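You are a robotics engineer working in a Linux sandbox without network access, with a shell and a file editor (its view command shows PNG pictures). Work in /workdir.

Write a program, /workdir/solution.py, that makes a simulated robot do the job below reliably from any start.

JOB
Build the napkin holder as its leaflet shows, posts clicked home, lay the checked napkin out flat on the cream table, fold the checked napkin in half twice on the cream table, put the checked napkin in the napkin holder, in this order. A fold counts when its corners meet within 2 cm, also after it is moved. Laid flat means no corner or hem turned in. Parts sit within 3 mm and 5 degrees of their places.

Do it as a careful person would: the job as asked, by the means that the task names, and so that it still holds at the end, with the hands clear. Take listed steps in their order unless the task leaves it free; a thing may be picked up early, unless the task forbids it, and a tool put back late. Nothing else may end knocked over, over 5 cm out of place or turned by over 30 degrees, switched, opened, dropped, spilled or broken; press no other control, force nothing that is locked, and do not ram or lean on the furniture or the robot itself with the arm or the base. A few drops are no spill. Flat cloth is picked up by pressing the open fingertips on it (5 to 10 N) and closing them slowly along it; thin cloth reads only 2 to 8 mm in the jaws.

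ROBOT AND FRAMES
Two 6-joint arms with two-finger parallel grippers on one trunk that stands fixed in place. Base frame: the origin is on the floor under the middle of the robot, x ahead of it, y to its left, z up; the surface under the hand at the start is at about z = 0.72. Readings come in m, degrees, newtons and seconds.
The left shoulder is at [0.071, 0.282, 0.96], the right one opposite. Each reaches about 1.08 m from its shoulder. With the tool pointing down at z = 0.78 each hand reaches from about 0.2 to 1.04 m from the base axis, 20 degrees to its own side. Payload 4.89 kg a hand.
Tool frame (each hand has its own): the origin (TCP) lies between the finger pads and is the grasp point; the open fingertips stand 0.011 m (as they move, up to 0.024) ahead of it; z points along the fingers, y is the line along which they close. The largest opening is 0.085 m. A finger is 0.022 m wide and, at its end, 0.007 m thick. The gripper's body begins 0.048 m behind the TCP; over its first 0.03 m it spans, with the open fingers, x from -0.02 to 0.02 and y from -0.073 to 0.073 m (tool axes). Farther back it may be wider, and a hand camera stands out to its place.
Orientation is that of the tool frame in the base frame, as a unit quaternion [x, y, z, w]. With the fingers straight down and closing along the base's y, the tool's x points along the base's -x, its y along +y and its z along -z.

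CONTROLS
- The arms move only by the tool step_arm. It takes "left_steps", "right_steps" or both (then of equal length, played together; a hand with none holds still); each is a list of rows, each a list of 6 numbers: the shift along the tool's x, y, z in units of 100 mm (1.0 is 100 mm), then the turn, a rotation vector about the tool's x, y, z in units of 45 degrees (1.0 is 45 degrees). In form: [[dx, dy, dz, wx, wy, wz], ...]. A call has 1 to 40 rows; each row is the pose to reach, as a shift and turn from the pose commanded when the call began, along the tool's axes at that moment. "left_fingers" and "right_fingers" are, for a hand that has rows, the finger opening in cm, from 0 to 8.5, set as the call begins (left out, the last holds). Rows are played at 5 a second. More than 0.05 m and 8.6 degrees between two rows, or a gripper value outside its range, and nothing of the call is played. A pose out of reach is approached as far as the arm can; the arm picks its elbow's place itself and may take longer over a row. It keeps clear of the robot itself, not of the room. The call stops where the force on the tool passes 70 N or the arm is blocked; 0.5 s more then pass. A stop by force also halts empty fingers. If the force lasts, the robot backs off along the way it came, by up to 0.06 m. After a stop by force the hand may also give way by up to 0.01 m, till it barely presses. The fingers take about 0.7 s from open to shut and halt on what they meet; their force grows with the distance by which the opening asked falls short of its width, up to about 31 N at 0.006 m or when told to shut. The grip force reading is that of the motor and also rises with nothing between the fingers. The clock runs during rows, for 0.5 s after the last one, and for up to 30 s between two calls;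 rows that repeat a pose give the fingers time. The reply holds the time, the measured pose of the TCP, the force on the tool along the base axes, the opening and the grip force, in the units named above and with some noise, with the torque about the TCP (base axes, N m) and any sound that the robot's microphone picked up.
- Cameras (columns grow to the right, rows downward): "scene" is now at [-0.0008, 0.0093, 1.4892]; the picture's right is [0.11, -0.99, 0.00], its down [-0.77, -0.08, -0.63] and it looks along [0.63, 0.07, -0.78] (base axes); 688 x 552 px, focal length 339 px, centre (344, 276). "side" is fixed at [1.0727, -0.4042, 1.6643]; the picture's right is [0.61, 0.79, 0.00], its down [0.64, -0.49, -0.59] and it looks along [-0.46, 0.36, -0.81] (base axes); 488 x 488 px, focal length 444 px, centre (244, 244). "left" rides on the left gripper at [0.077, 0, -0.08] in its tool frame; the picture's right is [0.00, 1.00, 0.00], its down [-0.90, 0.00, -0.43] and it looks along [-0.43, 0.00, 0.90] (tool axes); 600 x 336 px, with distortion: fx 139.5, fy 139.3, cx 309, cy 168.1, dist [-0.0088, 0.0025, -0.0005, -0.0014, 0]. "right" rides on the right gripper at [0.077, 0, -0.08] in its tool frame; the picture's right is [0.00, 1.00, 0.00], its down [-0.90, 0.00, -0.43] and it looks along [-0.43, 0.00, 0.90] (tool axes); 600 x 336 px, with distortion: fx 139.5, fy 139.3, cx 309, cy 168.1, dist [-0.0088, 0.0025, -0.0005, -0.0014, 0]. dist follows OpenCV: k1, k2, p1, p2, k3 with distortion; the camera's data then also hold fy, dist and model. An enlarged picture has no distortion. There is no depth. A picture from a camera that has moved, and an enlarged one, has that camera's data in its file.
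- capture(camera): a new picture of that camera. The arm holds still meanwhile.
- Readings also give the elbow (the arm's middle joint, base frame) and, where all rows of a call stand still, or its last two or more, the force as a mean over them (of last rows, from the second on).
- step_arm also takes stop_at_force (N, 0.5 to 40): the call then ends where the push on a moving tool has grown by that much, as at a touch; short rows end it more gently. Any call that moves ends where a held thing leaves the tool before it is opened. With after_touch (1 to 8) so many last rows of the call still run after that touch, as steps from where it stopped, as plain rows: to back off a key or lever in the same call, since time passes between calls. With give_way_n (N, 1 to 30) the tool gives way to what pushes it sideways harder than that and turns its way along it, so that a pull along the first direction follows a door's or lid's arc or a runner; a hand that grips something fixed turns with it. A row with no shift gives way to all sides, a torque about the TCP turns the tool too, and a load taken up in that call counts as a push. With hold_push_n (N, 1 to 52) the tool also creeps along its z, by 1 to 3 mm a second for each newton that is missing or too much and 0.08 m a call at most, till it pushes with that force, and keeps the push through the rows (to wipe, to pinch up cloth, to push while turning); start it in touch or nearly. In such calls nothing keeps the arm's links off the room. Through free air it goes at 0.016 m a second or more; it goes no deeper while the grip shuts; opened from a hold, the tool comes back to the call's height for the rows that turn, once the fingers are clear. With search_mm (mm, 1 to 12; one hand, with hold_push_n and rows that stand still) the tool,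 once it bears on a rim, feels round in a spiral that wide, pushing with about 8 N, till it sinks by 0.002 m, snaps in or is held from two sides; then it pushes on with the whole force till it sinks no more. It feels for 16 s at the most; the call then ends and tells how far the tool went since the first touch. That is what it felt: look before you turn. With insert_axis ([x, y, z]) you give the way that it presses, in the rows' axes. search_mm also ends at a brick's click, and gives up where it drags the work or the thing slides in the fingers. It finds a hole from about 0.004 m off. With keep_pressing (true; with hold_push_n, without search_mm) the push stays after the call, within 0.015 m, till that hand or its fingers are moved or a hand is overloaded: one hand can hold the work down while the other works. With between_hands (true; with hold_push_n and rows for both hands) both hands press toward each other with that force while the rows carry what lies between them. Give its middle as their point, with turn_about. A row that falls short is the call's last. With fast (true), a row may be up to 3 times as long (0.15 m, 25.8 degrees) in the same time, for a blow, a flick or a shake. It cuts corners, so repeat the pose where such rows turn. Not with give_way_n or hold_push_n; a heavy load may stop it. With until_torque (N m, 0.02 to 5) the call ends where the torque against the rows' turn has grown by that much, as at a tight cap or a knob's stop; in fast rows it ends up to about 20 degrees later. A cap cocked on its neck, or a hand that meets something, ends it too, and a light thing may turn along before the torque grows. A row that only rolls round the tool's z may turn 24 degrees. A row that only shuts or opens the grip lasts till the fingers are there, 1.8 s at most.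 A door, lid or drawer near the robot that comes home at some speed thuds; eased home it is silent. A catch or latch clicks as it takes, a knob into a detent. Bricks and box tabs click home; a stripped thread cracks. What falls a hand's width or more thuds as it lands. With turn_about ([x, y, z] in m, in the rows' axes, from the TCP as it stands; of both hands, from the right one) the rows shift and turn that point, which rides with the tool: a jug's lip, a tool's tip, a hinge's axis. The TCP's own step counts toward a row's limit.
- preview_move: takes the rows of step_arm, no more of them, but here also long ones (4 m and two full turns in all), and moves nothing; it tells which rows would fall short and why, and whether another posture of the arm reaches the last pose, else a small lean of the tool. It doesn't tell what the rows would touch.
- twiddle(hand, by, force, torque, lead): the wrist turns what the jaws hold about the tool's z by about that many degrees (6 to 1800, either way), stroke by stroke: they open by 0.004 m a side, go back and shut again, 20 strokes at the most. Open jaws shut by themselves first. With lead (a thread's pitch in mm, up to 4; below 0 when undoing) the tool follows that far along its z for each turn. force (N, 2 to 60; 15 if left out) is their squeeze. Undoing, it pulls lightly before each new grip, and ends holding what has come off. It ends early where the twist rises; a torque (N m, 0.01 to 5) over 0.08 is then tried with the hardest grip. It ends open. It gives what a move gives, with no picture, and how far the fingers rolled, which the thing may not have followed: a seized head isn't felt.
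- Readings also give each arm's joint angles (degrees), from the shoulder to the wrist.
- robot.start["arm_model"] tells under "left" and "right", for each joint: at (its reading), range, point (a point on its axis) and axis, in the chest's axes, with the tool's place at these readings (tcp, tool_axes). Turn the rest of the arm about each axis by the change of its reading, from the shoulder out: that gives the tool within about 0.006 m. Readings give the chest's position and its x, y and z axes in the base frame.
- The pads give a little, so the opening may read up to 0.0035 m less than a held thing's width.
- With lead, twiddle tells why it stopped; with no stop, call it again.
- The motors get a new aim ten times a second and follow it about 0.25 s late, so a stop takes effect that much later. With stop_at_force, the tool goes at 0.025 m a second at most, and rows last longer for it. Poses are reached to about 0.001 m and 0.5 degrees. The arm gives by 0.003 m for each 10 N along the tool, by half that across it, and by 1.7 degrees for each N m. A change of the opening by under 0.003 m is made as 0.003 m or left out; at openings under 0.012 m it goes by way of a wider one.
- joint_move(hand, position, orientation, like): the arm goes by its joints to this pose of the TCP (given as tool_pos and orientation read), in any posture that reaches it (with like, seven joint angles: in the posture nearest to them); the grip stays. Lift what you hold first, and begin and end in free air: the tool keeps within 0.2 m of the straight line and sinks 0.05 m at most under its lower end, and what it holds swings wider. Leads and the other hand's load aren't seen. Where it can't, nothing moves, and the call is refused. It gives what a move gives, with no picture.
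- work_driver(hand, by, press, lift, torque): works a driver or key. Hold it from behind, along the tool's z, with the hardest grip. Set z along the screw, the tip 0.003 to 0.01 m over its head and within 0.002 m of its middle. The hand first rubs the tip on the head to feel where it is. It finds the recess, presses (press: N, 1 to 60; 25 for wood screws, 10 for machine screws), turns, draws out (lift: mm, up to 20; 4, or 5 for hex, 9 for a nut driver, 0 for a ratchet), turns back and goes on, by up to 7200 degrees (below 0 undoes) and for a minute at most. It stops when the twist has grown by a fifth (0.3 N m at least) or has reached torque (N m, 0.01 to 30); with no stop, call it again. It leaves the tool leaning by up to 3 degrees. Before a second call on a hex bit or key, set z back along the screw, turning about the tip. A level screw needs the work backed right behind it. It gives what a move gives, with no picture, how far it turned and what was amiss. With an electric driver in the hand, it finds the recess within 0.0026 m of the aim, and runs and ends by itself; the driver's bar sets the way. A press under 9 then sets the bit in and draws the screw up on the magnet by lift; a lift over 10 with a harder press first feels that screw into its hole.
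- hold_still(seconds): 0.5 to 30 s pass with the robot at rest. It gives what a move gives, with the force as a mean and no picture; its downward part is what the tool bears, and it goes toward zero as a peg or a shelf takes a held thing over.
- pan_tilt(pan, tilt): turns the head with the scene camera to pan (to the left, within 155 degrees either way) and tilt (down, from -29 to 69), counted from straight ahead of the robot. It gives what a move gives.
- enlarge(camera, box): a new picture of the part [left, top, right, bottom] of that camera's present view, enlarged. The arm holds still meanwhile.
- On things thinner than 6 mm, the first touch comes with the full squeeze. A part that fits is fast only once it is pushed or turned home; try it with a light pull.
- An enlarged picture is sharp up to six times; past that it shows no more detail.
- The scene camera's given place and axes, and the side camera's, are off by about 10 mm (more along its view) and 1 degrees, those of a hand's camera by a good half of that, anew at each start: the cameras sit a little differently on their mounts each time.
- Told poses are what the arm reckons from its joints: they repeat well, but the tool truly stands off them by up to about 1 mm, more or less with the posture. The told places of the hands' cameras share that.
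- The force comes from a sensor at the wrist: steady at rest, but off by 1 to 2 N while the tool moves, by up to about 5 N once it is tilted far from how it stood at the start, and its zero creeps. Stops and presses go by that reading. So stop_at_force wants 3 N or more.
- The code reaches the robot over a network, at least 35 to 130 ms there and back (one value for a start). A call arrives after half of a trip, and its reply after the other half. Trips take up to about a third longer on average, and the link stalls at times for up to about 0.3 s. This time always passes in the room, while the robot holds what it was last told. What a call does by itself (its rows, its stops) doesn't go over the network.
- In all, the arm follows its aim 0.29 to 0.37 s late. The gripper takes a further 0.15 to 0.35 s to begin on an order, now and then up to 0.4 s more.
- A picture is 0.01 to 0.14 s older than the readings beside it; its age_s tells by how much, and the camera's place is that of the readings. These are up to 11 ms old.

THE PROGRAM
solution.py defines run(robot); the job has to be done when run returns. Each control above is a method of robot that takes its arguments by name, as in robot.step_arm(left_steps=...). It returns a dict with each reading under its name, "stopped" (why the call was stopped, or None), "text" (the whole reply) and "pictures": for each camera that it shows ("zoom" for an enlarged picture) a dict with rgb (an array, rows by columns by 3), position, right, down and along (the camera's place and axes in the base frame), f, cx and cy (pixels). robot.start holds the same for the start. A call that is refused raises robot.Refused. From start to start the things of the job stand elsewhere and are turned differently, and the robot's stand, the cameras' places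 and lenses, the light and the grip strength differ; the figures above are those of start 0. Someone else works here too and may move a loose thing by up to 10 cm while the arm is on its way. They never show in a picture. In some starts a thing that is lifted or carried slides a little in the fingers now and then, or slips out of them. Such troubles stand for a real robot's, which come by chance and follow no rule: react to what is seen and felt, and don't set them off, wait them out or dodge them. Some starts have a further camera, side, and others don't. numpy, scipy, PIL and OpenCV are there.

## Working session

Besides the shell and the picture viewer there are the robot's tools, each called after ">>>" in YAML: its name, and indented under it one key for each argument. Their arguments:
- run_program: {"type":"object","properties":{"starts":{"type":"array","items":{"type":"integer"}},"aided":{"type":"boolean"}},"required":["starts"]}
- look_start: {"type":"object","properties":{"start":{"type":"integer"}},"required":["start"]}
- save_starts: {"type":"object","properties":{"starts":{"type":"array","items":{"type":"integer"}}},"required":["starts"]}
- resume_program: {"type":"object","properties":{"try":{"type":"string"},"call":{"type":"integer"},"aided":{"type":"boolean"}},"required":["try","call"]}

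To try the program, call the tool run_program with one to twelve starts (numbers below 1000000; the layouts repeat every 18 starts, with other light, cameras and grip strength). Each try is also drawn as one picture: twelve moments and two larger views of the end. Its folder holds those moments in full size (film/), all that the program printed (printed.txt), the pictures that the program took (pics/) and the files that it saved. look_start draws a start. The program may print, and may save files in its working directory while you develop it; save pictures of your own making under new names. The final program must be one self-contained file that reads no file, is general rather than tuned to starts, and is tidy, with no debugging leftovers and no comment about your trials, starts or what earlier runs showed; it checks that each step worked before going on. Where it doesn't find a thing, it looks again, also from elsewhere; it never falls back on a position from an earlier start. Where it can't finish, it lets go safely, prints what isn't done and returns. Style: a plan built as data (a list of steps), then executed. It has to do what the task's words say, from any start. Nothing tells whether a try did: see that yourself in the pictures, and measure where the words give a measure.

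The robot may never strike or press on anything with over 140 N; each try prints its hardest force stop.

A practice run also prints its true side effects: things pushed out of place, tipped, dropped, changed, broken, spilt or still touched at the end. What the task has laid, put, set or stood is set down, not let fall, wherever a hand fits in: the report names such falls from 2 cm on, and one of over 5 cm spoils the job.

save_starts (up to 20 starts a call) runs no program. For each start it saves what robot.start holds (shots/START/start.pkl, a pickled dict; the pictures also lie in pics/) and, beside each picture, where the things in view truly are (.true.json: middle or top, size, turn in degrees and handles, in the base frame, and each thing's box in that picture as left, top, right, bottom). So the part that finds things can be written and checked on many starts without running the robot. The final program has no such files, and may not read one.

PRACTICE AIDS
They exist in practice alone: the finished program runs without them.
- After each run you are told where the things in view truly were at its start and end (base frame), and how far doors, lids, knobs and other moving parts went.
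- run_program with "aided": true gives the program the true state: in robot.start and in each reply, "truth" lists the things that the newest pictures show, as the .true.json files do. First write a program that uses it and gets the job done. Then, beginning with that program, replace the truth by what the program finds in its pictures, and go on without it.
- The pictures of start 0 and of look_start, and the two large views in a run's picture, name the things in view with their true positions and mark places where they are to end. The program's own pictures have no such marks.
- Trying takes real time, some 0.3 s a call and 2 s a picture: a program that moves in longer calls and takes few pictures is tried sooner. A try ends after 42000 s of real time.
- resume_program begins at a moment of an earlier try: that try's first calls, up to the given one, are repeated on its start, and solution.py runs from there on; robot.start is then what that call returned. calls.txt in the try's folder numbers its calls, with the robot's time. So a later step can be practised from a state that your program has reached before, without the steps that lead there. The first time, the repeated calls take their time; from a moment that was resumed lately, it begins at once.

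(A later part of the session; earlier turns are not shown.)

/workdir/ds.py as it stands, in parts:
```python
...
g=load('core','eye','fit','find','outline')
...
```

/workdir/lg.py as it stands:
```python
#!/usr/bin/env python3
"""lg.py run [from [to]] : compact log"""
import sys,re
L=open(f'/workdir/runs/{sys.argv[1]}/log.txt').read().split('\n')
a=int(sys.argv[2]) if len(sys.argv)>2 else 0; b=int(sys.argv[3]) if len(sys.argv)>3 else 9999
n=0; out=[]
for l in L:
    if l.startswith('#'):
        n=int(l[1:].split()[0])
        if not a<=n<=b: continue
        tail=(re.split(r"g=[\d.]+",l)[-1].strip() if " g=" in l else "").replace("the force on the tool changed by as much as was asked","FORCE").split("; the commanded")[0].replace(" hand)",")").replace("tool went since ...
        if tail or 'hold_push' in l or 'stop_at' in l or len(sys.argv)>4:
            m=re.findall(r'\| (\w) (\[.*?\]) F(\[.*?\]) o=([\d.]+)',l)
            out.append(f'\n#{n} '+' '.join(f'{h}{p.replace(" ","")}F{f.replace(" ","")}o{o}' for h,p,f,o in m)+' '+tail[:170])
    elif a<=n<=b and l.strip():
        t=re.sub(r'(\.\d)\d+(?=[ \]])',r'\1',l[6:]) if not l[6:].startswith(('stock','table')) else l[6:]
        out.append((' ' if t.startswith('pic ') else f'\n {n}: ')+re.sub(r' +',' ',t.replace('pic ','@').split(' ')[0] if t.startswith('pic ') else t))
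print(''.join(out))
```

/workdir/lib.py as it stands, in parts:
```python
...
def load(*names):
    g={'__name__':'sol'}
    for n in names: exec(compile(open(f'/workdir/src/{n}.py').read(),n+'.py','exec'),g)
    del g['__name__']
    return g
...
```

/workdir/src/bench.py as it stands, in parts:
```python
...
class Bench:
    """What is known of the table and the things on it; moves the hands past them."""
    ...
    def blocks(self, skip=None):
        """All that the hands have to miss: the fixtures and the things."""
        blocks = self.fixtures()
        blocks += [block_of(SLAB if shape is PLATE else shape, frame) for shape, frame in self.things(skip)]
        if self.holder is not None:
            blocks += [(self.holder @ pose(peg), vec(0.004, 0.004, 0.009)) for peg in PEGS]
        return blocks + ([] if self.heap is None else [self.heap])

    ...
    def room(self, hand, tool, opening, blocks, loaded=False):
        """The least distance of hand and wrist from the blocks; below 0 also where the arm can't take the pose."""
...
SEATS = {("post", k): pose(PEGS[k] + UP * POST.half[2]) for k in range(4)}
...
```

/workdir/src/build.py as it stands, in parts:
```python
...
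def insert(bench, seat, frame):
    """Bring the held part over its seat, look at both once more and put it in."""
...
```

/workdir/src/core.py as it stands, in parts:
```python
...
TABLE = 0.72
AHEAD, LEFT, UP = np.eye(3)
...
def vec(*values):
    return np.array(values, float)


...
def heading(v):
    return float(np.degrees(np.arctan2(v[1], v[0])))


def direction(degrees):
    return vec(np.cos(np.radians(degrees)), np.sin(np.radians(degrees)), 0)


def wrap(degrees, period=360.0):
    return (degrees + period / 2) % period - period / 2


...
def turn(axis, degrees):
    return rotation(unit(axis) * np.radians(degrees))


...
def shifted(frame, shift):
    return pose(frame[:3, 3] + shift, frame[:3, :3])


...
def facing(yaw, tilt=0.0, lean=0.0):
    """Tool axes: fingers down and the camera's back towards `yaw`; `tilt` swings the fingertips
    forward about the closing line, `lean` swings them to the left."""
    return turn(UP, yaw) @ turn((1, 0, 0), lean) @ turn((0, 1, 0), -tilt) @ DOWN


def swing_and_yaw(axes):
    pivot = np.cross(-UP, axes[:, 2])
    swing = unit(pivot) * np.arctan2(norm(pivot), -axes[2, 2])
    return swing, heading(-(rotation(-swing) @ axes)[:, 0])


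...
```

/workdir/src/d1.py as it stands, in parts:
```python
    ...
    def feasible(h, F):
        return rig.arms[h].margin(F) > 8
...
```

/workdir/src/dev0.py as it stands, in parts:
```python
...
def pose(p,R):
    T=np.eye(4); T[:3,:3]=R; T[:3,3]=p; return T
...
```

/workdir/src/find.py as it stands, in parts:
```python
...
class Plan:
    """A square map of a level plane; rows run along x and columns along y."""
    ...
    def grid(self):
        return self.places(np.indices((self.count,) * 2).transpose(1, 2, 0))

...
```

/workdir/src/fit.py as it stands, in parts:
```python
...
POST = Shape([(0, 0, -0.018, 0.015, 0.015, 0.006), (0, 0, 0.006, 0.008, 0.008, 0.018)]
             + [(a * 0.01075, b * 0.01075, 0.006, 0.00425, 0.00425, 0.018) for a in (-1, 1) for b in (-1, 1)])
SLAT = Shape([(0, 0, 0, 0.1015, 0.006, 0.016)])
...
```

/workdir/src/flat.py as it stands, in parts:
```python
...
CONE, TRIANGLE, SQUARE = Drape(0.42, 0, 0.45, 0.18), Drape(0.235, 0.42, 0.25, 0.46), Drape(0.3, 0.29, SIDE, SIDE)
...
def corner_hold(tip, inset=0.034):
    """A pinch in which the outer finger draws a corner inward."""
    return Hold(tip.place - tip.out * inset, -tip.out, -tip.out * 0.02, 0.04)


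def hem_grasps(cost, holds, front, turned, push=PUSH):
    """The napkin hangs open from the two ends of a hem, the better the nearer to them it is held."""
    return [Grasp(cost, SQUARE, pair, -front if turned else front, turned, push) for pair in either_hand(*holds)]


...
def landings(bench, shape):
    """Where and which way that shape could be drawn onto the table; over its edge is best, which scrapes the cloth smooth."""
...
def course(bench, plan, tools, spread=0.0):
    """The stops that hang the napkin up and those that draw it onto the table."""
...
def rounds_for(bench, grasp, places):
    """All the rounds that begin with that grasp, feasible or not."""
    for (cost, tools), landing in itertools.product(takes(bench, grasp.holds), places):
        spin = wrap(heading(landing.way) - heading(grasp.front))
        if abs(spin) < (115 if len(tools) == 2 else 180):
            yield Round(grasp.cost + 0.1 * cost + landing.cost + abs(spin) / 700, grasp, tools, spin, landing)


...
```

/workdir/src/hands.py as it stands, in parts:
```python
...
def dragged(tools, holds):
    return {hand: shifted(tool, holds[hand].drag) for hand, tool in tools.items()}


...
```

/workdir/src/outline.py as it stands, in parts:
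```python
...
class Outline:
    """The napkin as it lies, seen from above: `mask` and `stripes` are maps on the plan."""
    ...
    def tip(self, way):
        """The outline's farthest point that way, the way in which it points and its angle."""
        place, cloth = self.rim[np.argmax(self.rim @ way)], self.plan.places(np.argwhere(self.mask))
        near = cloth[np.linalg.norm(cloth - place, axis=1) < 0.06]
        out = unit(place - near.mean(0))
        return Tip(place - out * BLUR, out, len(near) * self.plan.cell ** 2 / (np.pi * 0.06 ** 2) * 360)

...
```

```bash
cd /workdir; cat ds.py; cat > st.py <<'E'
"recorded state -> bench"
import sys; sys.path.insert(0,'/workdir')
import ds,types,time,pickle,cv2,glob
from ds import *
G=load('core','eye','fit','find','outline','bench','build','hands','room','flat','fold'); G['variant']=lambda n,o:o[0]; G['note']=lambda *a:None; ds.g.update(G); globals().update(G)
S0=pickle.load(open('/workdir/shots/0/start.pkl','rb'))
def bench_of(s):
    if isinstance(s,str): s=pickle.load(open(s,'rb'))
    b=Bench(types.SimpleNamespace(start=S0))
    b.table,b.holder,b.spot,b.trail=s['table'],s['holder'],s['spot'],s['trail']; b.back,b.back_end=s['back']; b.fitted={k:(POST if k[0]=='post' else SLAT) for k in SEATS}
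    b.hems=s.get('more',{}).get('hems',[])
    return b
E
cat > tmp/a.py <<'E'
import sys; sys.path.insert(0,'/workdir')
from st import *
b=bench_of('runs/062_start88/d080_state.pk'); print(b.table,b.spot,b.back,b.back_end)
bl=b.blocks()
for tilt in (40,-40):
  for yaw in (55,65,75):
    T=pose(vec(.8514,.1597,.8107),facing(yaw,tilt))
    print(yaw,tilt,swing_and_yaw(T[:3,:3])[1],[[round(b.room('left',shifted(T,UP*z),.06,[k]),3) for k in bl[3:6]] for z in (0,.05,.1,.2)])
for s in range(84,96):
    f=sorted(glob.glob(f'runs/062_start{s}/d*_state.pk'))[0]; b=bench_of(f); print(s,s%18,b.spot[:2].round(2),b.table.min(0)[0].round(3),b.table.max(0)[:2].round(2),round(b.back,2),round(b.back_end,2),b.holder[:2,3].round(2))
E
python3 tmp/a.py
```

```text
"""dev: dataset of traced napkins"""
from lib import *
import numpy as np,cv2,glob,pickle,os
g=load('core','eye','fit','find','outline')
def dataset(pattern):
    out=[]
    for f in sorted(glob.glob(pattern)):
        try: s=pickle.load(open(f.replace('_cloth.pkl','_state.pk'),'rb'))
        except Exception: continue
        if s['middle'] is None or s['truth'] is None: continue
        v,_=reload_view(g,f)
        H=np.linalg.inv(s['holder']) if s['holder'] is not None else None
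        n,whole=g['trace'](v,g['at_height'](s['middle'],.732 if np.abs(g['apply'](H,s['middle'])[:2]).max()<.127 else .72),lambda p:(g['inside'](s['table'],p)>-0.02)&~((p[...,0]>s['back'][0]+.01)&(p[...,1]<s['back'][1]-.03)))
        if n is None or not whole: continue
        out.append((f.split('/')[-2][1:]+':'+os.path.basename(f)[1:4],n,v,np.array(s['truth']['own_corners']),s))
    return out
def ortho(n,v,half=0.21,k=1.5):
    im=np.nan_to_num(n.plan.draw(v,v.rgb.astype(np.float32))); c=n.plan.cells(n.middle).astype(int); h=int(half/n.plan.cell)
    im=cv2.resize(np.ascontiguousarray(im[c[0]-h:c[0]+h,c[1]-h:c[1]+h][::-1,::-1]),None,fx=k,fy=k,interpolation=cv2.INTER_CUBIC).clip(0,255).astype(np.uint8)
    px=lambda p:tuple(((c+h-1-n.plan.cells(p))[::-1]*k+k/2).astype(int).tolist())
    return im,px
[[ 0.28434526  0.6604512   0.72      ]
 [ 0.28434526 -0.90454849  0.72      ]
 [ 0.85434526 -0.90454849  0.72      ]
 [ 0.85434526  0.6604512   0.72      ]] [0.64468361 0.16010887 0.72      ] 0.7246836075081559 -0.0798911309069328
55 40 54.99999999999999 [[0.079, 0.445, -0.03], [0.097, 0.445, -0.03], [0.117, 0.445, -0.03], [0.147, 0.445, -0.03]]
65 40 65.0 [[0.055, 0.454, -0.041], [0.073, 0.454, -0.041], [0.094, 0.454, -0.041], [0.13, 0.454, -0.041]]
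75 40 75.0 [[0.034, 0.469, -0.051], [0.051, 0.469, -0.051], [0.074, 0.469, -0.051], [0.114, 0.469, -0.051]]
55 -40 54.99999999999999 [[0.203, 0.304, -0.151], [0.203, 0.322, -0.151], [0.203, 0.346, -0.151], [-1.0, -1.0, -1.0]]
65 -40 65.0 [[0.207, 0.29, -0.128], [0.207, 0.308, -0.128], [0.207, 0.331, -0.128], [0.207, 0.391, -0.128]]
75 -40 75.0 [[0.207, 0.279, -0.102], [0.208, 0.296, -0.102], [0.212, 0.319, -0.102], [0.212, 0.378, -0.102]]
84 12 [0.73 0.03] 0.531 [1.11 0.71] 0.98 0.05 [ 0.76 -0.39]
85 13 [0.81 0.03] 0.63 [1.21 0.71] 1.05 2.0 [ 0.75 -0.4 ]
86 14 [ 0.57 -0.02] 0.32 [0.91 0.21] 0.77 -0.22 [ 0.59 -0.45]
87 15 [0.76 0.02] 0.585 [1.16 0.61] 1.0 -0.01 [ 0.81 -0.41]
88 16 [0.64 0.16] 0.284 [0.85 0.66] 0.72 -0.08 [ 0.51 -0.26]
89 17 [0.68 0.03] 0.48 [1.06 0.66] 0.88 0.01 [ 0.71 -0.4 ]
90 0 [0.64 0.06] 0.436 [0.99 0.72] 0.85 0.03 [ 0.64 -0.37]
91 1 [0.73 0.03] 0.534 [1.1  0.72] 0.98 0.07 [ 0.76 -0.39]
92 2 [0.77 0.03] 0.586 [1.16 0.71] 1.05 2.0 [ 0.71 -0.39]
93 3 [0.64 0.04] 0.439 [1.   0.71] 0.84 0.17 [ 0.66 -0.38]
94 4 [0.63 0.05] 0.334 [0.9  0.31] 0.75 -0.23 [ 0.59 -0.38]
95 5 [0.68 0.02] 0.481 [1.06 0.67] 0.9 -0.07 [ 0.71 -0.4 ]
```

```bash
cd /workdir; cat >> st.py <<'E'
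def layouts():
    "one bench per layout"
    out={s%18:bench_of(sorted(glob.glob(f'/workdir/runs/062_start{s}/d*_state.pk'))[0]) for s in range(84,96)}
    for f in sorted(glob.glob('/workdir/runs/0[6-9]*_start*/'),reverse=True):
        k=int(f.split('start')[1].split('/')[0].split('_')[0])%18; p=sorted(glob.glob(f+'d*_state.pk'))
        if k not in out and p:
            try: out[k]=bench_of(p[0])
            except Exception: pass
    return dict(sorted(out.items()))
def synth(c,yaw,a=.331,b=.331):
    plan=Plan(c,.45,.002,TABLE+.003); L=(plan.grid()-c)@turn(UP,yaw); m=(abs(L[...,0])<a/2+.002)&(abs(L[...,1])<b/2+.002)
    return Outline(plan,m,m&((abs(wrap(L[...,0],.083))<.003)|(abs(wrap(L[...,1],.083))<.003))&(np.abs(L[...,:2]).max(-1)<.162)&(np.abs(L[...,:2]).min(-1)<.12))
E
cat > tmp/a.py <<'E'
import sys; sys.path.insert(0,'/workdir')
from st import *
for k,b in layouts().items():
    if k in (12,17): continue
    n=synth(b.spot,0); blocks=b.blocks(); places=list(landings(b,SQUARE)); out=[]
    for ang in (0,90,180,-90):
        f=direction(ang); holds=[corner_hold(n.tip(direction(ang+s))) for s in (45,-45)]; best={}
        for grasp in hem_grasps(0,holds,f,False):
            for plan in sorted(rounds_for(b,grasp,places),key=lambda p:p.cost):
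                key=(round(heading(plan.landing.way)),plan.landing.scraped)
                if key in best or key[0]%90 and not key[1]: continue
                tools=dragged(plan.tools,grasp.holds)
                if feasible(b,plan,tools,itertools.chain(*course(b,plan,tools,.01)),blocks): best[key]=plan
        out.append(f"{ang}:"+','.join(f"{w}{'S'*s}" + ('' if s else f"r{100*(p.landing.run-.1655):.0f}") for (w,s),p in best.items() if s or (w,True) not in best))
    print(k,b.spot[:2].round(2),' | '.join(out),flush=True)
E
time python3 tmp/a.py
```

```text
0 [0.64 0.06] 0:0S,-90r9 | 90:90r9,180r1 | 180:180r1 | -90:0S
1 [0.73 0.03] 0:0S,-90r5 | 90:180r1 | 180:180r1 | -90:180r1
2 [0.77 0.03] 0:0S | 90: | 180: | -90:
3 [0.64 0.04] 0:0S,-90r5 | 90:90r9,180r1 | 180:180r1 | -90:0S,180r1
4 [0.63 0.05] 0:0r9,-90S | 90:90r9,180r5 | 180:180r5,90r9,-90r1 | -90:0r9,180r5
5 [0.68 0.02] 0:0S,-90r9 | 90:90r9,180r1 | 180:180r1 | -90:180r1
6 [0.63 0.06] 0:0S,-90r9 | 90:90r9,180r9 | 180:180r9,90r9,-90r1 | -90:0S
9 [0.48 0.07] 0:0r5,90r5 | 90:90r5,0r5,180r1 | 180:-90r9,180r1 | -90:0r5,-90r9,180r1
10 [0.76 0.01] 0:0S | 90: | 180: | -90:
11 [0.76 0.02] 0:0S | 90: | 180: | -90:
13 [0.81 0.03] 0:0S | 90: | 180: | -90:
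14 [ 0.57 -0.02] 0:0S | 90:0S,90r5,180r9 | 180:180r9,-90S,90r9 | -90:0S,-90S,180r9
15 [0.76 0.02] 0:0S | 90: | 180: | -90:
16 [0.64 0.16] 0:0r9,-90r1 | 90:90r9 | 180:90r9,180r1 | -90:180r1
real	0m48.462s
user	0m47.308s
sys	0m0.207s
```

```bash
cd /workdir; python3 lg.py 062_start92 708 719 | cut -c1-230; python3 lg.py 062_start93 806 816 | cut -c1-230; python3 lg.py 062_start93 836 848 | cut -c1-230;  python3 lg.py 062_start89 1097 1109 | cut -c1-230
```

```text
 709: unmoved 1 91
#711 l[0.656,0.0901,0.7436]F[0.5,-1.6,0.2]o0.0605 r[0.787,0.085,0.7414]F[0.1,0.0,-0.4]o0.06 
#712 l[0.6598,0.0897,0.7425]F[-1.7,-0.4,12.0]o0.0612 r[0.7871,0.0855,0.7402]F[-0.4,-0.7,14.4]o0.0612 
#713 l[0.6604,0.0887,0.7473]F[1.9,-1.9,16.5]o0.0099 r[0.7881,0.085,0.746]F[-0.6,-1.9,12.9]o0.006 
 714: pinch [(0.0028, 10.9), (0.0055, 6.9)]
 715: shut o 0.0 [[791, -55, 1], [795, -56, 2], [800, 221, 12], [794, 222, 12]] d [4, 277, 6, 277, 276, 278] tool []
 716: shut o 0.0 [[791, -55, 1], [795, -56, 2], [800, 221, 12], [794, 222, 12]] d [4, 277, 6, 277, 276, 278] tool []
 718: hang o 0.0 [[786, 74, 34], [792, 69, 39], [791, 115, 41], [752, 114, 14]] d [9, 46, 47, 56, 42, 65] tool []

 806: unmoved 0 47
#808 l[0.6443,0.1074,0.7413]F[-0.3,-0.1,2.1]o0.0605 r[0.6442,-0.0211,0.7424]F[-1.0,0.2,1.3]o0.0601 
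#809 l[0.6447,0.1075,0.7402]F[-2.1,0.8,13.6]o0.0616 r[0.6448,-0.0206,0.7411]F[-3.0,-1.3,13.4]o0.0612 
#810 l[0.6443,0.1072,0.7463]F[-3.1,-2.4,14.1]o0.0062 r[0.6449,-0.0201,0.7467]F[-3.7,1.4,15.2]o0.0121 
 811: pinch [(0.0027, 29.9), (0.0027, 26.8)]
 812: shut o 0.0 [[789, 118, 1], [506, 125, 1], [506, 127, 9], [770, 115, 23]] d [283, 8, 265, 29, 283, 265] tool []
 813: shut o 0.0 [[789, 118, 1], [506, 125, 1], [506, 127, 9], [770, 115, 23]] d [283, 8, 265, 29, 283, 265] tool []
 815: hang o 0.0 [[639, 100, 27], [643, 128, 40], [624, 138, 46], [667, 110, 52]] d [31, 22, 52, 39, 45, 32] tool []

#837 r[0.718,0.0315,0.7443]F[-0.5,-0.1,0.9]o0.0503 
#838 r[0.7193,0.0313,0.7418]F[-1.6,-1.5,13.5]o0.0519 
#839 r[0.6953,0.0342,0.7465]F[3.2,0.0,13.0]o0.0105 
 840: pinch [(0.0031, 6.9)]
 841: shut o 0.0 [[558, 105, 2], [564, 134, 1], [569, 139, 6], [603, 115, 1]] d [30, 9, 42, 46, 36, 43] tool []
 844: hang o 0.0 [[500, -363, 2], [513, -360, 1], [501, -334, 7], [553, -344, 20]] d [13, 29, 55, 59, 29, 47] tool []
#845 r[0.7183,-0.3805,0.7667]F[-1.2,0.3,0.6]o0.0027 
 846: in o 0.0 [[555, -358, 29], [555, -340, 33], [557, -324, 26], [558, -339, 14]] d [18, 18, 19, 24, 34, 19] tool []

#1098 r[0.7626,0.0214,0.744]F[1.0,-0.7,0.2]o0.05 
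#1099 r[0.7634,0.0215,0.7418]F[0.5,-1.0,13.1]o0.0511 
#1100 r[0.7395,0.0218,0.7458]F[5.1,0.4,13.9]o0.0088 
 1101: pinch [(0.002, 22.0)]
 1102: shut o 0.0 [[577, -47, 1], [593, -59, 1], [605, -62, 21], [594, -60, 1]] d [20, 24, 23, 21, 38, 1] tool []
 1105: hang o 0.0 [[531, -412, 0], [527, -414, 17], [550, -458, 36], [563, -412, 1]] d [18, 53, 59, 32, 61, 39] tool []
#1106 r[0.7689,-0.3998,0.7676]F[1.2,-0.5,-0.7]o0.002 
 1107: in o 0.0 [[606, -431, 58], [608, -430, 44], [630, -479, 25], [606, -437, 32]] d [14, 57, 49, 27, 63, 14] tool []
```

```bash
cd /workdir; wc -l src/*.py; cat src/core.py
```

```text
   290 src/bench.py
   513 src/build.py
    74 src/cl0.py
    52 src/cl1.py
   542 src/cloth.py
   243 src/core.py
    50 src/d1.py
   123 src/dev.py
    82 src/dev0.py
    21 src/e1.py
    24 src/e10.py
    18 src/e11.py
    19 src/e12.py
    40 src/e13.py
    37 src/e14.py
    27 src/e15.py
    42 src/e16.py
    38 src/e17.py
    42 src/e18.py
    31 src/e19.py
    16 src/e2.py
    48 src/e20.py
    16 src/e21.py
    79 src/e22.py
     5 src/e23.py
    59 src/e24.py
    98 src/e25.py
   102 src/e26.py
    12 src/e27.py
    80 src/e28.py
     8 src/e29.py
    26 src/e3.py
    17 src/e4.py
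    19 src/e5.py
    14 src/e6.py
    36 src/e7.py
    35 src/e8.py
    17 src/e9.py
    72 src/eye.py
    92 src/face.py
   158 src/find.py
   156 src/fit.py
   289 src/flat.py
   228 src/fold.py
   292 src/hands.py
    14 src/m1.py
    14 src/m2.py
    65 src/main.py
   129 src/outline.py
    75 src/page.py
    78 src/room.py
    34 src/rs.py
  4691 total
import collections
import functools
import itertools
import re

import cv2
import numpy as np
from scipy import ndimage, optimize
from scipy.spatial.transform import Rotation

HANDS = ("left", "right")
SIDES = {"left": 1, "right": -1}
TABLE = 0.72
AHEAD, LEFT, UP = np.eye(3)
DOWN = np.diag([-1.0, 1.0, -1.0])
TIP = 0.024


class Trouble(Exception):
    """A step did not work out."""


class Spoilt(Trouble):
    """The napkin has to be laid out anew."""


# ---------------------------------------------------------------- geometry

def other(hand):
    return HANDS[hand == "left"]


def vec(*values):
    return np.array(values, float)


def norm(v):
    return float(np.linalg.norm(v))


def unit(v):
    return np.asarray(v, float) / max(norm(v), 1e-12)


def at_height(p, z):
    return vec(p[0], p[1], z)


def heading(v):
    return float(np.degrees(np.arctan2(v[1], v[0])))


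def direction(degrees):
    return vec(np.cos(np.radians(degrees)), np.sin(np.radians(degrees)), 0)


def wrap(degrees, period=360.0):
    return (degrees + period / 2) % period - period / 2


def rotation(rotvec):
    return cv2.Rodrigues(np.asarray(rotvec, float))[0]


def turn(axis, degrees):
    return rotation(unit(axis) * np.radians(degrees))


def pose(position, axes=None):
    frame = np.eye(4)
    frame[:3, 3] = position
    if axes is not None:
        frame[:3, :3] = axes
    return frame


def shifted(frame, shift):
    return pose(frame[:3, 3] + shift, frame[:3, :3])


def apply(frame, points):
    return np.asarray(points) @ frame[:3, :3].T + frame[:3, 3]


def facing(yaw, tilt=0.0, lean=0.0):
    """Tool axes: fingers down and the camera's back towards `yaw`; `tilt` swings the fingertips
    forward about the closing line, `lean` swings them to the left."""
    return turn(UP, yaw) @ turn((1, 0, 0), lean) @ turn((0, 1, 0), -tilt) @ DOWN


def swing_and_yaw(axes):
    pivot = np.cross(-UP, axes[:, 2])
    swing = unit(pivot) * np.arctan2(norm(pivot), -axes[2, 2])
    return swing, heading(-(rotation(-swing) @ axes)[:, 0])


# ---------------------------------------------------------------- the arms

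class Arm:
    """Closed-form inverse kinematics of one arm, elbow up, from the robot's own arm model."""

    def __init__(self, name, start):
        model = start["arm_model"][name]
        points = np.array(model["point"]) + start["chest position"]
        across = unit(model["axis"][1])
        flat = [p - across * (p @ across) for p in points]
        self.mirror = vec(1, -1 if name == "left" else 1, 1)
        self.root = points[0]
        self.upper, self.fore = norm(flat[3] - flat[1]), norm(flat[4] - flat[3])
        self.side = abs((points[5] - points[0]) @ across)
        self.wrist = abs((points[6] - points[5]) @ unit(model["axis"][5]))
        self.hand = abs((np.array(model["tcp"]) - model["point"][5]) @ unit(model["axis"][6]))
        self.limits = np.delete(np.array(model["range"]), 2, 0)

    def solve(self, frame):
        """Joint angles and the places of shoulder, elbow, forearm's end and two wrist joints."""
        x, z = frame[:3, 0] * self.mirror, frame[:3, 2] * self.mirror
        centre = (frame[:3, 3] - self.root) * self.mirror - z * self.hand
        if np.hypot(*centre[:2]) < self.side + 0.05:
            return None
        pan = heading(centre) - np.degrees(np.arcsin(self.side / np.hypot(*centre[:2])))
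        out, across = direction(pan), direction(pan + 90)
        link = unit(np.cross(z, across))
        end = centre - link * self.wrist - across * self.side
        bend = (end @ end - self.upper ** 2 - self.fore ** 2) / (2 * self.upper * self.fore)
        if abs(bend) >= 1:
            return None
        elbow = np.arccos(bend)
        lift = np.arctan2(end @ out, end[2]) - np.arctan2(self.fore * np.sin(elbow), self.upper + self.fore * bend)
        pitch = np.degrees(lift + elbow) - wrap(np.degrees(np.arctan2(link @ out, link[2])) - 90)
        roll = np.degrees(np.arctan2(np.cross(x, link) @ z, -x @ link))
        angles = vec(pan, np.degrees(lift), np.degrees(elbow), pitch, np.degrees(np.arccos(z @ across)), roll)
        knee = self.upper * (out * np.sin(lift) + UP * np.cos(lift))
        places = np.array([across * self.side, knee, end, end + across * self.side, centre])
        return angles, places * self.mirror + self.root

    def margin(self, frame):
        """Degrees left to the nearest joint limit or singular posture; below 0 if out of reach."""
        solution = self.solve(frame)
        if solution is None:
            return -90.0
        q = solution[0]
        return float(min((q - self.limits[:, 0]).min(), (self.limits[:, 1] - q).min(),
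                         q[2] - 10, q[4] - 20, 160 - q[4]))

    def yaw(self, frame):
        """The tool's yaw, counted so that a straight change of it keeps the last joint in range."""
        yaw = swing_and_yaw(frame[:3, :3])[1]
        solution = self.solve(frame)
        rough = heading(frame[:3, 3] - self.root) if solution is None else \
            (solution[0][0] - solution[0][5]) * self.mirror[1]
        return rough + wrap(yaw - rough)

    def line(self, begin, end):
        """The pose as a function of the share of the way, and the turn in degrees."""
        swings = [swing_and_yaw(f[:3, :3])[0] for f in (begin, end)]
        yaws = [self.yaw(f) for f in (begin, end)]

        def between(s):
            axes = rotation(swings[0] + s * (swings[1] - swings[0])) @ facing(yaws[0] + s * (yaws[1] - yaws[0]))
            return pose(begin[:3, 3] + s * (end[:3, 3] - begin[:3, 3]), axes)

        stops = [between(s)[:3, :3] for s in np.linspace(0, 1, 5)]
        return between, 4 * max(np.degrees(Rotation.from_matrix(a.T @ b).magnitude())
                                for a, b in zip(stops, stops[1:]))


class Rig:
    """The robot's calls, in poses of the base frame."""

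    def __init__(self, robot):
        self.robot = robot
        self.state, self.snaps = dict(robot.start), 0
        self.arms = {hand: Arm(hand, robot.start) for hand in HANDS}

    def call(self, name, **arguments):
        reply = getattr(self.robot, name)(**arguments)
        self.state.update(reply)
        self.snaps += bool(re.search(r"heard:.*(snap|click)", reply["text"]))
        return reply

    def tool(self, hand):
        return pose(self.state[hand + "_tool_pos"], Rotation.from_quat(self.state[hand + "_orientation"]).as_matrix())

    def place(self, hand):
        return np.array(self.state[hand + "_tool_pos"])

    def force(self, hand):
        return np.array(self.state[hand + "_ft_force"])

    def opening(self, hand):
        return self.state[hand + "_opening"]

    def rows(self, paths, speed):
        """Cut the hands' paths, which have equally many stops, into rows that they play together."""
        rows = {hand: [] for hand in paths}
        last = {hand: self.tool(hand) for hand in paths}
        for stops in zip(*paths.values()):
            goal = dict(zip(paths, stops))
            lines = {hand: self.arms[hand].line(last[hand], goal[hand]) for hand in paths}
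            count = max(max(norm(goal[h][:3, 3] - last[h][:3, 3]) * 5 / speed, lines[h][1] / 8.2) for h in paths)
            count = max(1, int(np.ceil(count - 0.02)))
            for hand in paths:
                rows[hand] += [lines[hand][0](k / count) for k in range(1, count + 1)]
            last = goal
        return rows

    def follow(self, paths, speed=0.24, fingers=None, rest=0, **options):
        """Move along straight pieces at `speed` (m/s); `fingers` is an opening in m."""
        rows = self.rows(paths, speed)
        rows = {hand: frames + frames[-1:] * rest for hand, frames in rows.items()}
        origin = {hand: self.tool(hand) for hand in paths}
        for first in range(0, len(next(iter(rows.values()))), 40):
            arguments = dict(options)
            for hand, frames in rows.items():
                steps = [np.linalg.inv(origin[hand]) @ frame for frame in frames[first:first + 40]]
                arguments[hand + "_steps"] = [
                    np.r_[s[:3, 3] * 10, Rotation.from_matrix(s[:3, :3]).as_rotvec() * 4 / np.pi].tolist()
                    for s in steps]
                origin[hand] = origin[hand] @ steps[-1]
                if fingers is not None:
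                    arguments[hand + "_fingers"] = 100 * float(fingers)
            reply = self.call("step_arm", **arguments)
            # Cloth that only brushes off a finger ends a call too; the opening tells afterwards what is still held.
            parted = re.search(r"row (\d+).*left the tool", reply["stopped"] or "")
            if parted:
                return self.follow({hand: frames[first + int(parted[1]) - 1:] for hand, frames in rows.items()}, speed, fingers, **options)
            if reply["stopped"]:
                break
        return reply

    def move(self, hand, *stops, **options):
        return self.follow({hand: stops}, **options)

    def nudge(self, hand, shift, **options):
        return self.move(hand, shifted(self.tool(hand), shift), **options)

    def stay(self, hands, rows=2, fingers=None, **options):
        for hand in [hands] if isinstance(hands, str) else hands:
            options[hand + "_steps"] = [[0.0] * 6] * rows
            if fingers is not None:
                options[hand + "_fingers"] = 100 * float(fingers)
        return self.call("step_arm", **options)
```

```bash
cd /workdir; cat src/hands.py
```

```text
# ---------------------------------------------------------------- hands on cloth

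PUSH, STILL = 6, np.zeros(3)
# Two fingertips, `bite` apart along `across`, stand about `point`; the hand moves by `drag` while they work.
Hold = collections.namedtuple("Hold", "point across drag bite")


def look_down(bench, middle, distance, half=None):
    """A picture from as straight above the place as either hand's camera can get."""
    options, blocks = [], bench.blocks()
    for hand, yaw, lean in itertools.product(HANDS, (0, 90, -90, 170, -170), range(0, 60, 10)):
        root = bench.rig.arms[hand].root
        axes = turn(direction(heading(middle - root) - 90), lean) @ facing(yaw)
        tool = bench.eyes[hand].aim(middle, distance, axes, 0.07)
        if bench.room(hand, tool, 0.085, blocks) > 0.02:
            options.append((lean + abs(yaw) / 40 + 3 * norm(middle - root), hand, tool))
    if not options:
        raise Trouble("no camera gets over that place")
    _, hand, tool = min(options, key=lambda option: option[0])
    bench.take_over(hand)
    bench.travel(hand, tool, fingers=0.085)
    return bench.eyes[hand].look(None if half is None else area(middle, half, 0))


def on_holder(bench, points, margin=0.0):
    return np.abs(apply(np.linalg.inv(bench.holder), points)[..., :2]).max(-1) < SLAB.half[0] + margin


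def ground(bench, point):
    """The point on what bears the cloth there: the holder's plate or the table."""
    return at_height(point, PLATE_TOP if on_holder(bench, point) else TABLE)


def see_napkin(bench):
    """The napkin's outline; where it is not all in view, the camera follows it or searches."""
    places = [bench.spot + LEFT * y for y in (0, 0.3, -0.3, -0.6)]
    middle = places[1] if bench.napkin is None else bench.napkin
    distance, half = (0.42, 0.15) if len(bench.hems) == 2 else (0.46, 0.255)

    def allowed(points):
        hidden = (points[..., 0] > bench.back + 0.01) & (points[..., 1] < bench.back_end - 0.03)
        return (inside(bench.table, points) > -0.02) & ~hidden

    for _ in range(7):
        view = look_down(bench, middle, distance, half)
        napkin, whole = trace(view, ground(bench, middle), allowed)
        dbg_cloth(bench, view, napkin, whole)
        if whole and norm(napkin.middle - middle) < 0.12:
            bench.napkin = at_height(napkin.middle, TABLE)
            return napkin
        if napkin is None and not places:
            break
        middle = places.pop(0) if napkin is None else at_height(napkin.middle, TABLE)
        distance = min(distance + 0.04, 0.56)
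        half = 0.55 * distance
    raise Trouble("the napkin does not show")


def leaning(way, degrees):
    """The turn that swings the fingertips back against that way."""
    return turn(direction(heading(way) + 90), degrees)


def fingertips(bench, hand):
    return apply(bench.rig.tool(hand), UP * tip_reach(bench.rig.opening(hand)))


def present(bench, hands):
    return {hand: bench.rig.tool(hand) for hand in hands}


def raised(tools, height):
    return {hand: shifted(tool, UP * height) for hand, tool in tools.items()}


def dragged(tools, holds):
    return {hand: shifted(tool, holds[hand].drag) for hand, tool in tools.items()}


def reaching(bench, hand, point, axes, most=60):
    """Like touching, with the tool swung out of these axes as little as the arm needs, by `most` degrees at most."""
    arm, tools = bench.rig.arms[hand], []
    pivot = direction(heading(point - arm.root) - 90)
    for swing in (swing for swing in (0, 10, -10, 20, -20, 30, 40, 50, 60) if swing <= most):
        tools.append(touching(point, turn(pivot, swing) @ axes))
        if arm.margin(tools[-1]) > 10:
            return tools[-1]
    return max(tools, key=arm.margin)


def contacts(bench, hand, hold):
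    """The poses, cheapest first with their cost, that put both fingertips down for that hold."""
    found, arm, blocks = [], bench.rig.arms[hand], bench.blocks()[1:]
    for side, tilt in itertools.product((90, -90), (0, 8, -8, 15, -15, 28, -28, 40, -40)):
        axes = facing(heading(hold.across) + side, tilt)
        tool = touching(ground(bench, hold.point - axes[:, 0] * 0.011 * np.sign(tilt)), axes, hold.bite)
        room = min(bench.room(hand, shifted(tool, shift + UP * 0.005), max(hold.bite, 0.06), blocks)
                   for shift in (STILL, hold.drag * 1.3, UP * 0.1))
        if room > 0.002:
            found.append((abs(tilt) / 20 + (arm.yaw(tool) / 250) ** 2 + max(0, 12 - arm.margin(tool)) / 8 + 20 * max(0, 0.02 - room), tool))
    return sorted(found, key=lambda contact: contact[0])


def takes(bench, holds, gap=0.012):
    """The cheapest ways, as (cost, tools), in which one hand or both can take their holds and stay that far apart."""
    found = {}
    choices = itertools.product(*(contacts(bench, hand, hold)[:14] for hand, hold in holds.items()))
    for cost, choice in sorted(((sum(cost for cost, _ in choice), choice) for choice in choices), key=lambda item: item[0]):
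        tools = {hand: tool for hand, (_, tool) in zip(holds, choice)}
        sides = tuple(tool[:3, 1] @ holds[hand].across > 0 for hand, tool in tools.items())
        if sides not in found and (len(tools) == 1 or min(apart(bench, tools), apart(bench, dragged(tools, holds))) > gap):
            found[sides] = cost, tools
    return list(found.values())


def either_hand(first, second):
    """The ways to share two holds between the hands without crossing the arms much."""
    return [dict(zip(HANDS, pair)) for pair in ((first, second), (second, first)) if unit(pair[0].point - pair[1].point)[1] > -0.28]


def shared_out(bench, holds):
    """Deals the holds out in turns, to both hands at once where they stay well apart, as (tools, holds)."""
    while holds:
        first, holds = holds[0], holds[1:]
        shares = [{hand: first} for hand in HANDS] + [pair for hold in holds for pair in either_hand(first, hold)]
        turns = [(cost + (len(share) == 1) * (0.8 + 0.5 * all(tool[2, 3] > TABLE + 0.2 for tool in present(bench, share).values())),
                  tools, share) for share in shares for cost, tools in takes(bench, share, 0.05)[:1]]
        if turns:
            _, tools, share = min(turns, key=lambda option: option[0])
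            holds = [hold for hold in holds if not any(hold is taken for taken in share.values())]
            yield tools, share


def passes(bench, start, stops, blocks):
    """Can the hands go on from the start through the stops, each a pose by hand, without winding a wrist round?"""
    arms, legs = bench.rig.arms, []
    for stop in stops:
        for hand, tool in stop.items():
            if arms[hand].margin(tool) < 6 or abs(arms[hand].yaw(tool) - arms[hand].yaw(start[hand])) > 100:
                return False
            if bench.room(hand, tool, 0.02, blocks[1:] if apply(tool, UP * TIP)[2] < TABLE + 0.02 else blocks) < 0.001:
                return False
            legs.append((hand, start[hand], tool))
        if len(stop) == 2 and apart(bench, stop) < 0.004:
            return False
        start = stop
    return all(bench.room(hand, arms[hand].line(begin, end)[0](0.5), 0.02, blocks[1:]) > 0 for hand, begin, end in legs)


def held_line(tools):
    """The middle, on the table, between the shut fingertips, and the way from there to those of the first hand."""
    tips = [at_height(apply(tool, UP * TIP), TABLE) for tool in tools.values()]
    return (tips[0] + tips[-1]) / 2, (tips[0] - tips[-1]) / 2


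def swung(bench, tools, place, spin, way=AHEAD, lean=0.0, spread=0.0, slack=20):
    """The hands moved as one to that place: turned about the vertical by `spin`, leaned, and each by `spread` farther
    from the other. Where an arm needs it, its hand swings out of that lean by up to `slack`."""
    half = held_line(tools)[1]
    half = turn(UP, spin) @ (half + unit(half) * spread)
    return {hand: reaching(bench, hand, place + half * SIDES[hand], leaning(way, lean) @ turn(UP, spin) @ tool[:3, :3], slack)
            for hand, tool in tools.items()}


def move_hands(bench, stops, speed, **options):
    """Move through the stops, each a tool pose by hand."""
    return bench.rig.follow({hand: [stop[hand] for stop in stops] for hand in stops[0]}, speed=speed, **options)


def glide(bench, stops, speed, **options):
    """Move through the stops and make sure that the hands arrive."""
    reply = move_hands(bench, stops, speed, **options)
    if reply["stopped"] or any(norm(bench.rig.place(hand) - tool[:3, 3]) > 0.01 for hand, tool in stops[-1].items()):
        raise Trouble(f"the hands did not get there: {reply['stopped']}")


def hover(bench, tools, holds):
    """Bring one hand or both to 0.1 m over these poses; two hands come in together, each from its own side."""
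    rig, blocks, above = bench.rig, bench.blocks(), raised(tools, 0.1)
    if len(tools) == 1:
        hand, = tools
        bench.take_over(hand)
        return bench.travel(hand, above[hand], fingers=holds[hand].bite)
    for hand in sorted(HANDS, key=lambda hand: SIDES[hand] * rig.place(hand)[1]):
        aside = (shifted(above[hand], (LEFT * SIDES[hand] + UP / 3) * y) for y in (0.12, 0.08, 0.04))
        bench.travel(hand, next((tool for tool in aside if bench.room(hand, tool, 0.06, blocks) > 0.005), above[hand]),
                     fingers=holds[hand].bite)
    glide(bench, [above], 0.15)


def check_unmoved(bench, hand, napkin):
    """Make sure, from close by, that the napkin still lies as it was seen."""
    view, rim = bench.eyes[hand].look(napkin.rim), napkin.rim[::5]
    rim = rim[np.linalg.norm(rim - fingertips(bench, hand), axis=1) < 0.22]
    inward = np.array([unit(napkin.middle - point) for point in rim])
    within, beyond = blueness(view, rim + inward * 0.018), blueness(view, rim - inward * 0.022)
    wrong = np.sum(within < 0.1) + np.sum(beyond > 0.35)
    note('unmoved', wrong, np.isfinite(within).sum())
    if wrong > 0.25 * np.isfinite(within).sum() + 2:
        raise Trouble("the napkin is no longer where it was")


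def press_on(bench, tools, push, ends=None):
    """Lower the fingertips from above these poses, on a slant if to other ends, till they press on the cloth."""
    glide(bench, [raised(tools, 0.025)], 0.12)
    move_hands(bench, [raised(ends or tools, 0.002)], 0.025, stop_at_force=6)
    bench.rig.stay(list(tools), 4, hold_push_n=push)


def holding(bench, hand):
    return 0.0002 < bench.rig.opening(hand) < 0.018


def pinch(bench, tools, holds, push):
    """Pinch the cloth up."""
    rig = bench.rig
    press_on(bench, tools, push)
    longest, bench.pinches = max(norm(hold.drag) for hold in holds.values()), list(tools)
    if move_hands(bench, [dragged(present(bench, tools), holds)], max(longest / 4, 0.001),
                  rest=1 if longest else 4, fingers=0.008, hold_push_n=push)["stopped"]:
        raise Trouble("the fingers met something hard while they shut")
    # The fingers shut tight only once they no longer bear hard on the table.
    rig.follow({hand: [shifted(rig.tool(hand), UP * 0.00065 * max(rig.force(hand)[2] - 1.5, push - 2))] for hand in tools},
               rest=4, fingers=0)
    note('pinch', [(rig.opening(hand), rig.state[hand + '_gripper_force']) for hand in tools])
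    if not all(holding(bench, hand) for hand in tools):
        raise Trouble("the fingers did not catch the cloth")


def release(bench, opening, stops):
    """Open the fingers and draw them off the cloth through the stops."""
    bench.rig.stay(bench.pinches, 4, fingers=opening)
    bench.pinches = []
    move_hands(bench, stops, 0.1)


def carry(bench, stops, speed, **options):
    """Move the cloth through the stops."""
    glide(bench, stops, speed, **options)
    if not all(holding(bench, hand) for hand in stops[0]):
        raise Trouble("the cloth has slipped from the fingers")


def draw_taut(bench, most):
    """Move the hands apart, each by `most` at most, till the cloth pulls; tells how far each is to stay out."""
    before = held_line(present(bench, HANDS))[1]
    bench.rig.follow({hand: [shifted(bench.rig.tool(hand), unit(before) * side * most)] for hand, side in SIDES.items()},
                     speed=0.025, stop_at_force=3)
    after = held_line(present(bench, HANDS))[1]
    note('span', round(2 * norm(before), 3), round(2 * norm(after), 3))
    return max(0.0, norm(after) - norm(before) - 0.003)


def part_hands(bench):
    """Where the arms lie close together, draw each hand back to its own side."""
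    rig = bench.rig
    if apart(bench, present(bench, HANDS)) < 0.08:
        back = {hand: unit(at_height(rig.arms[hand].root - rig.place(hand), 0)) * 0.06 for hand in HANDS}
        rig.follow({hand: [shifted(rig.tool(hand), back[hand] + LEFT * side * 0.08)] for hand, side in SIDES.items()}, speed=0.15)


def draw_back(bench, hands):
    for hand in hands:
        if bench.rig.place(hand)[2] < TABLE + 0.15:
            bench.rig.nudge(hand, UP * 0.04 - bench.rig.tool(hand)[:3, 2] * 0.04, speed=0.1)
    part_hands(bench)
    for hand in hands:
        bench.park(hand)


def lay_down(bench, hands):
    """Let the cloth that hangs from these hands sink onto the free spot."""
    tools = present(bench, hands)
    middle, half = held_line(tools)
    height = max(0.25, max(fingertips(bench, hand)[2] for hand in hands) - TABLE)
    bench.napkin, bench.trail = bench.spot, None
    for place in (middle + UP * height, bench.spot + UP * height, bench.spot + UP * 0.03):
        move_hands(bench, [{hand: reaching(bench, hand, place + half * SIDES[hand], facing(bench.rig.arms[hand].yaw(tool)))
                            for hand, tool in tools.items()}], 0.15)


def free_hands(bench):
    """Lay down whatever cloth the hands still hold, let go and draw the hands back."""
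    laden = [hand for hand in bench.pinches if holding(bench, hand)]
    if any(fingertips(bench, hand)[2] > TABLE + 0.06 for hand in laden):
        draw_back(bench, [hand for hand in HANDS if hand not in laden])
        lay_down(bench, laden)
    if bench.pinches:
        release(bench, 0.035, [raised(present(bench, bench.pinches), 0.05)])
    draw_back(bench, HANDS)
```

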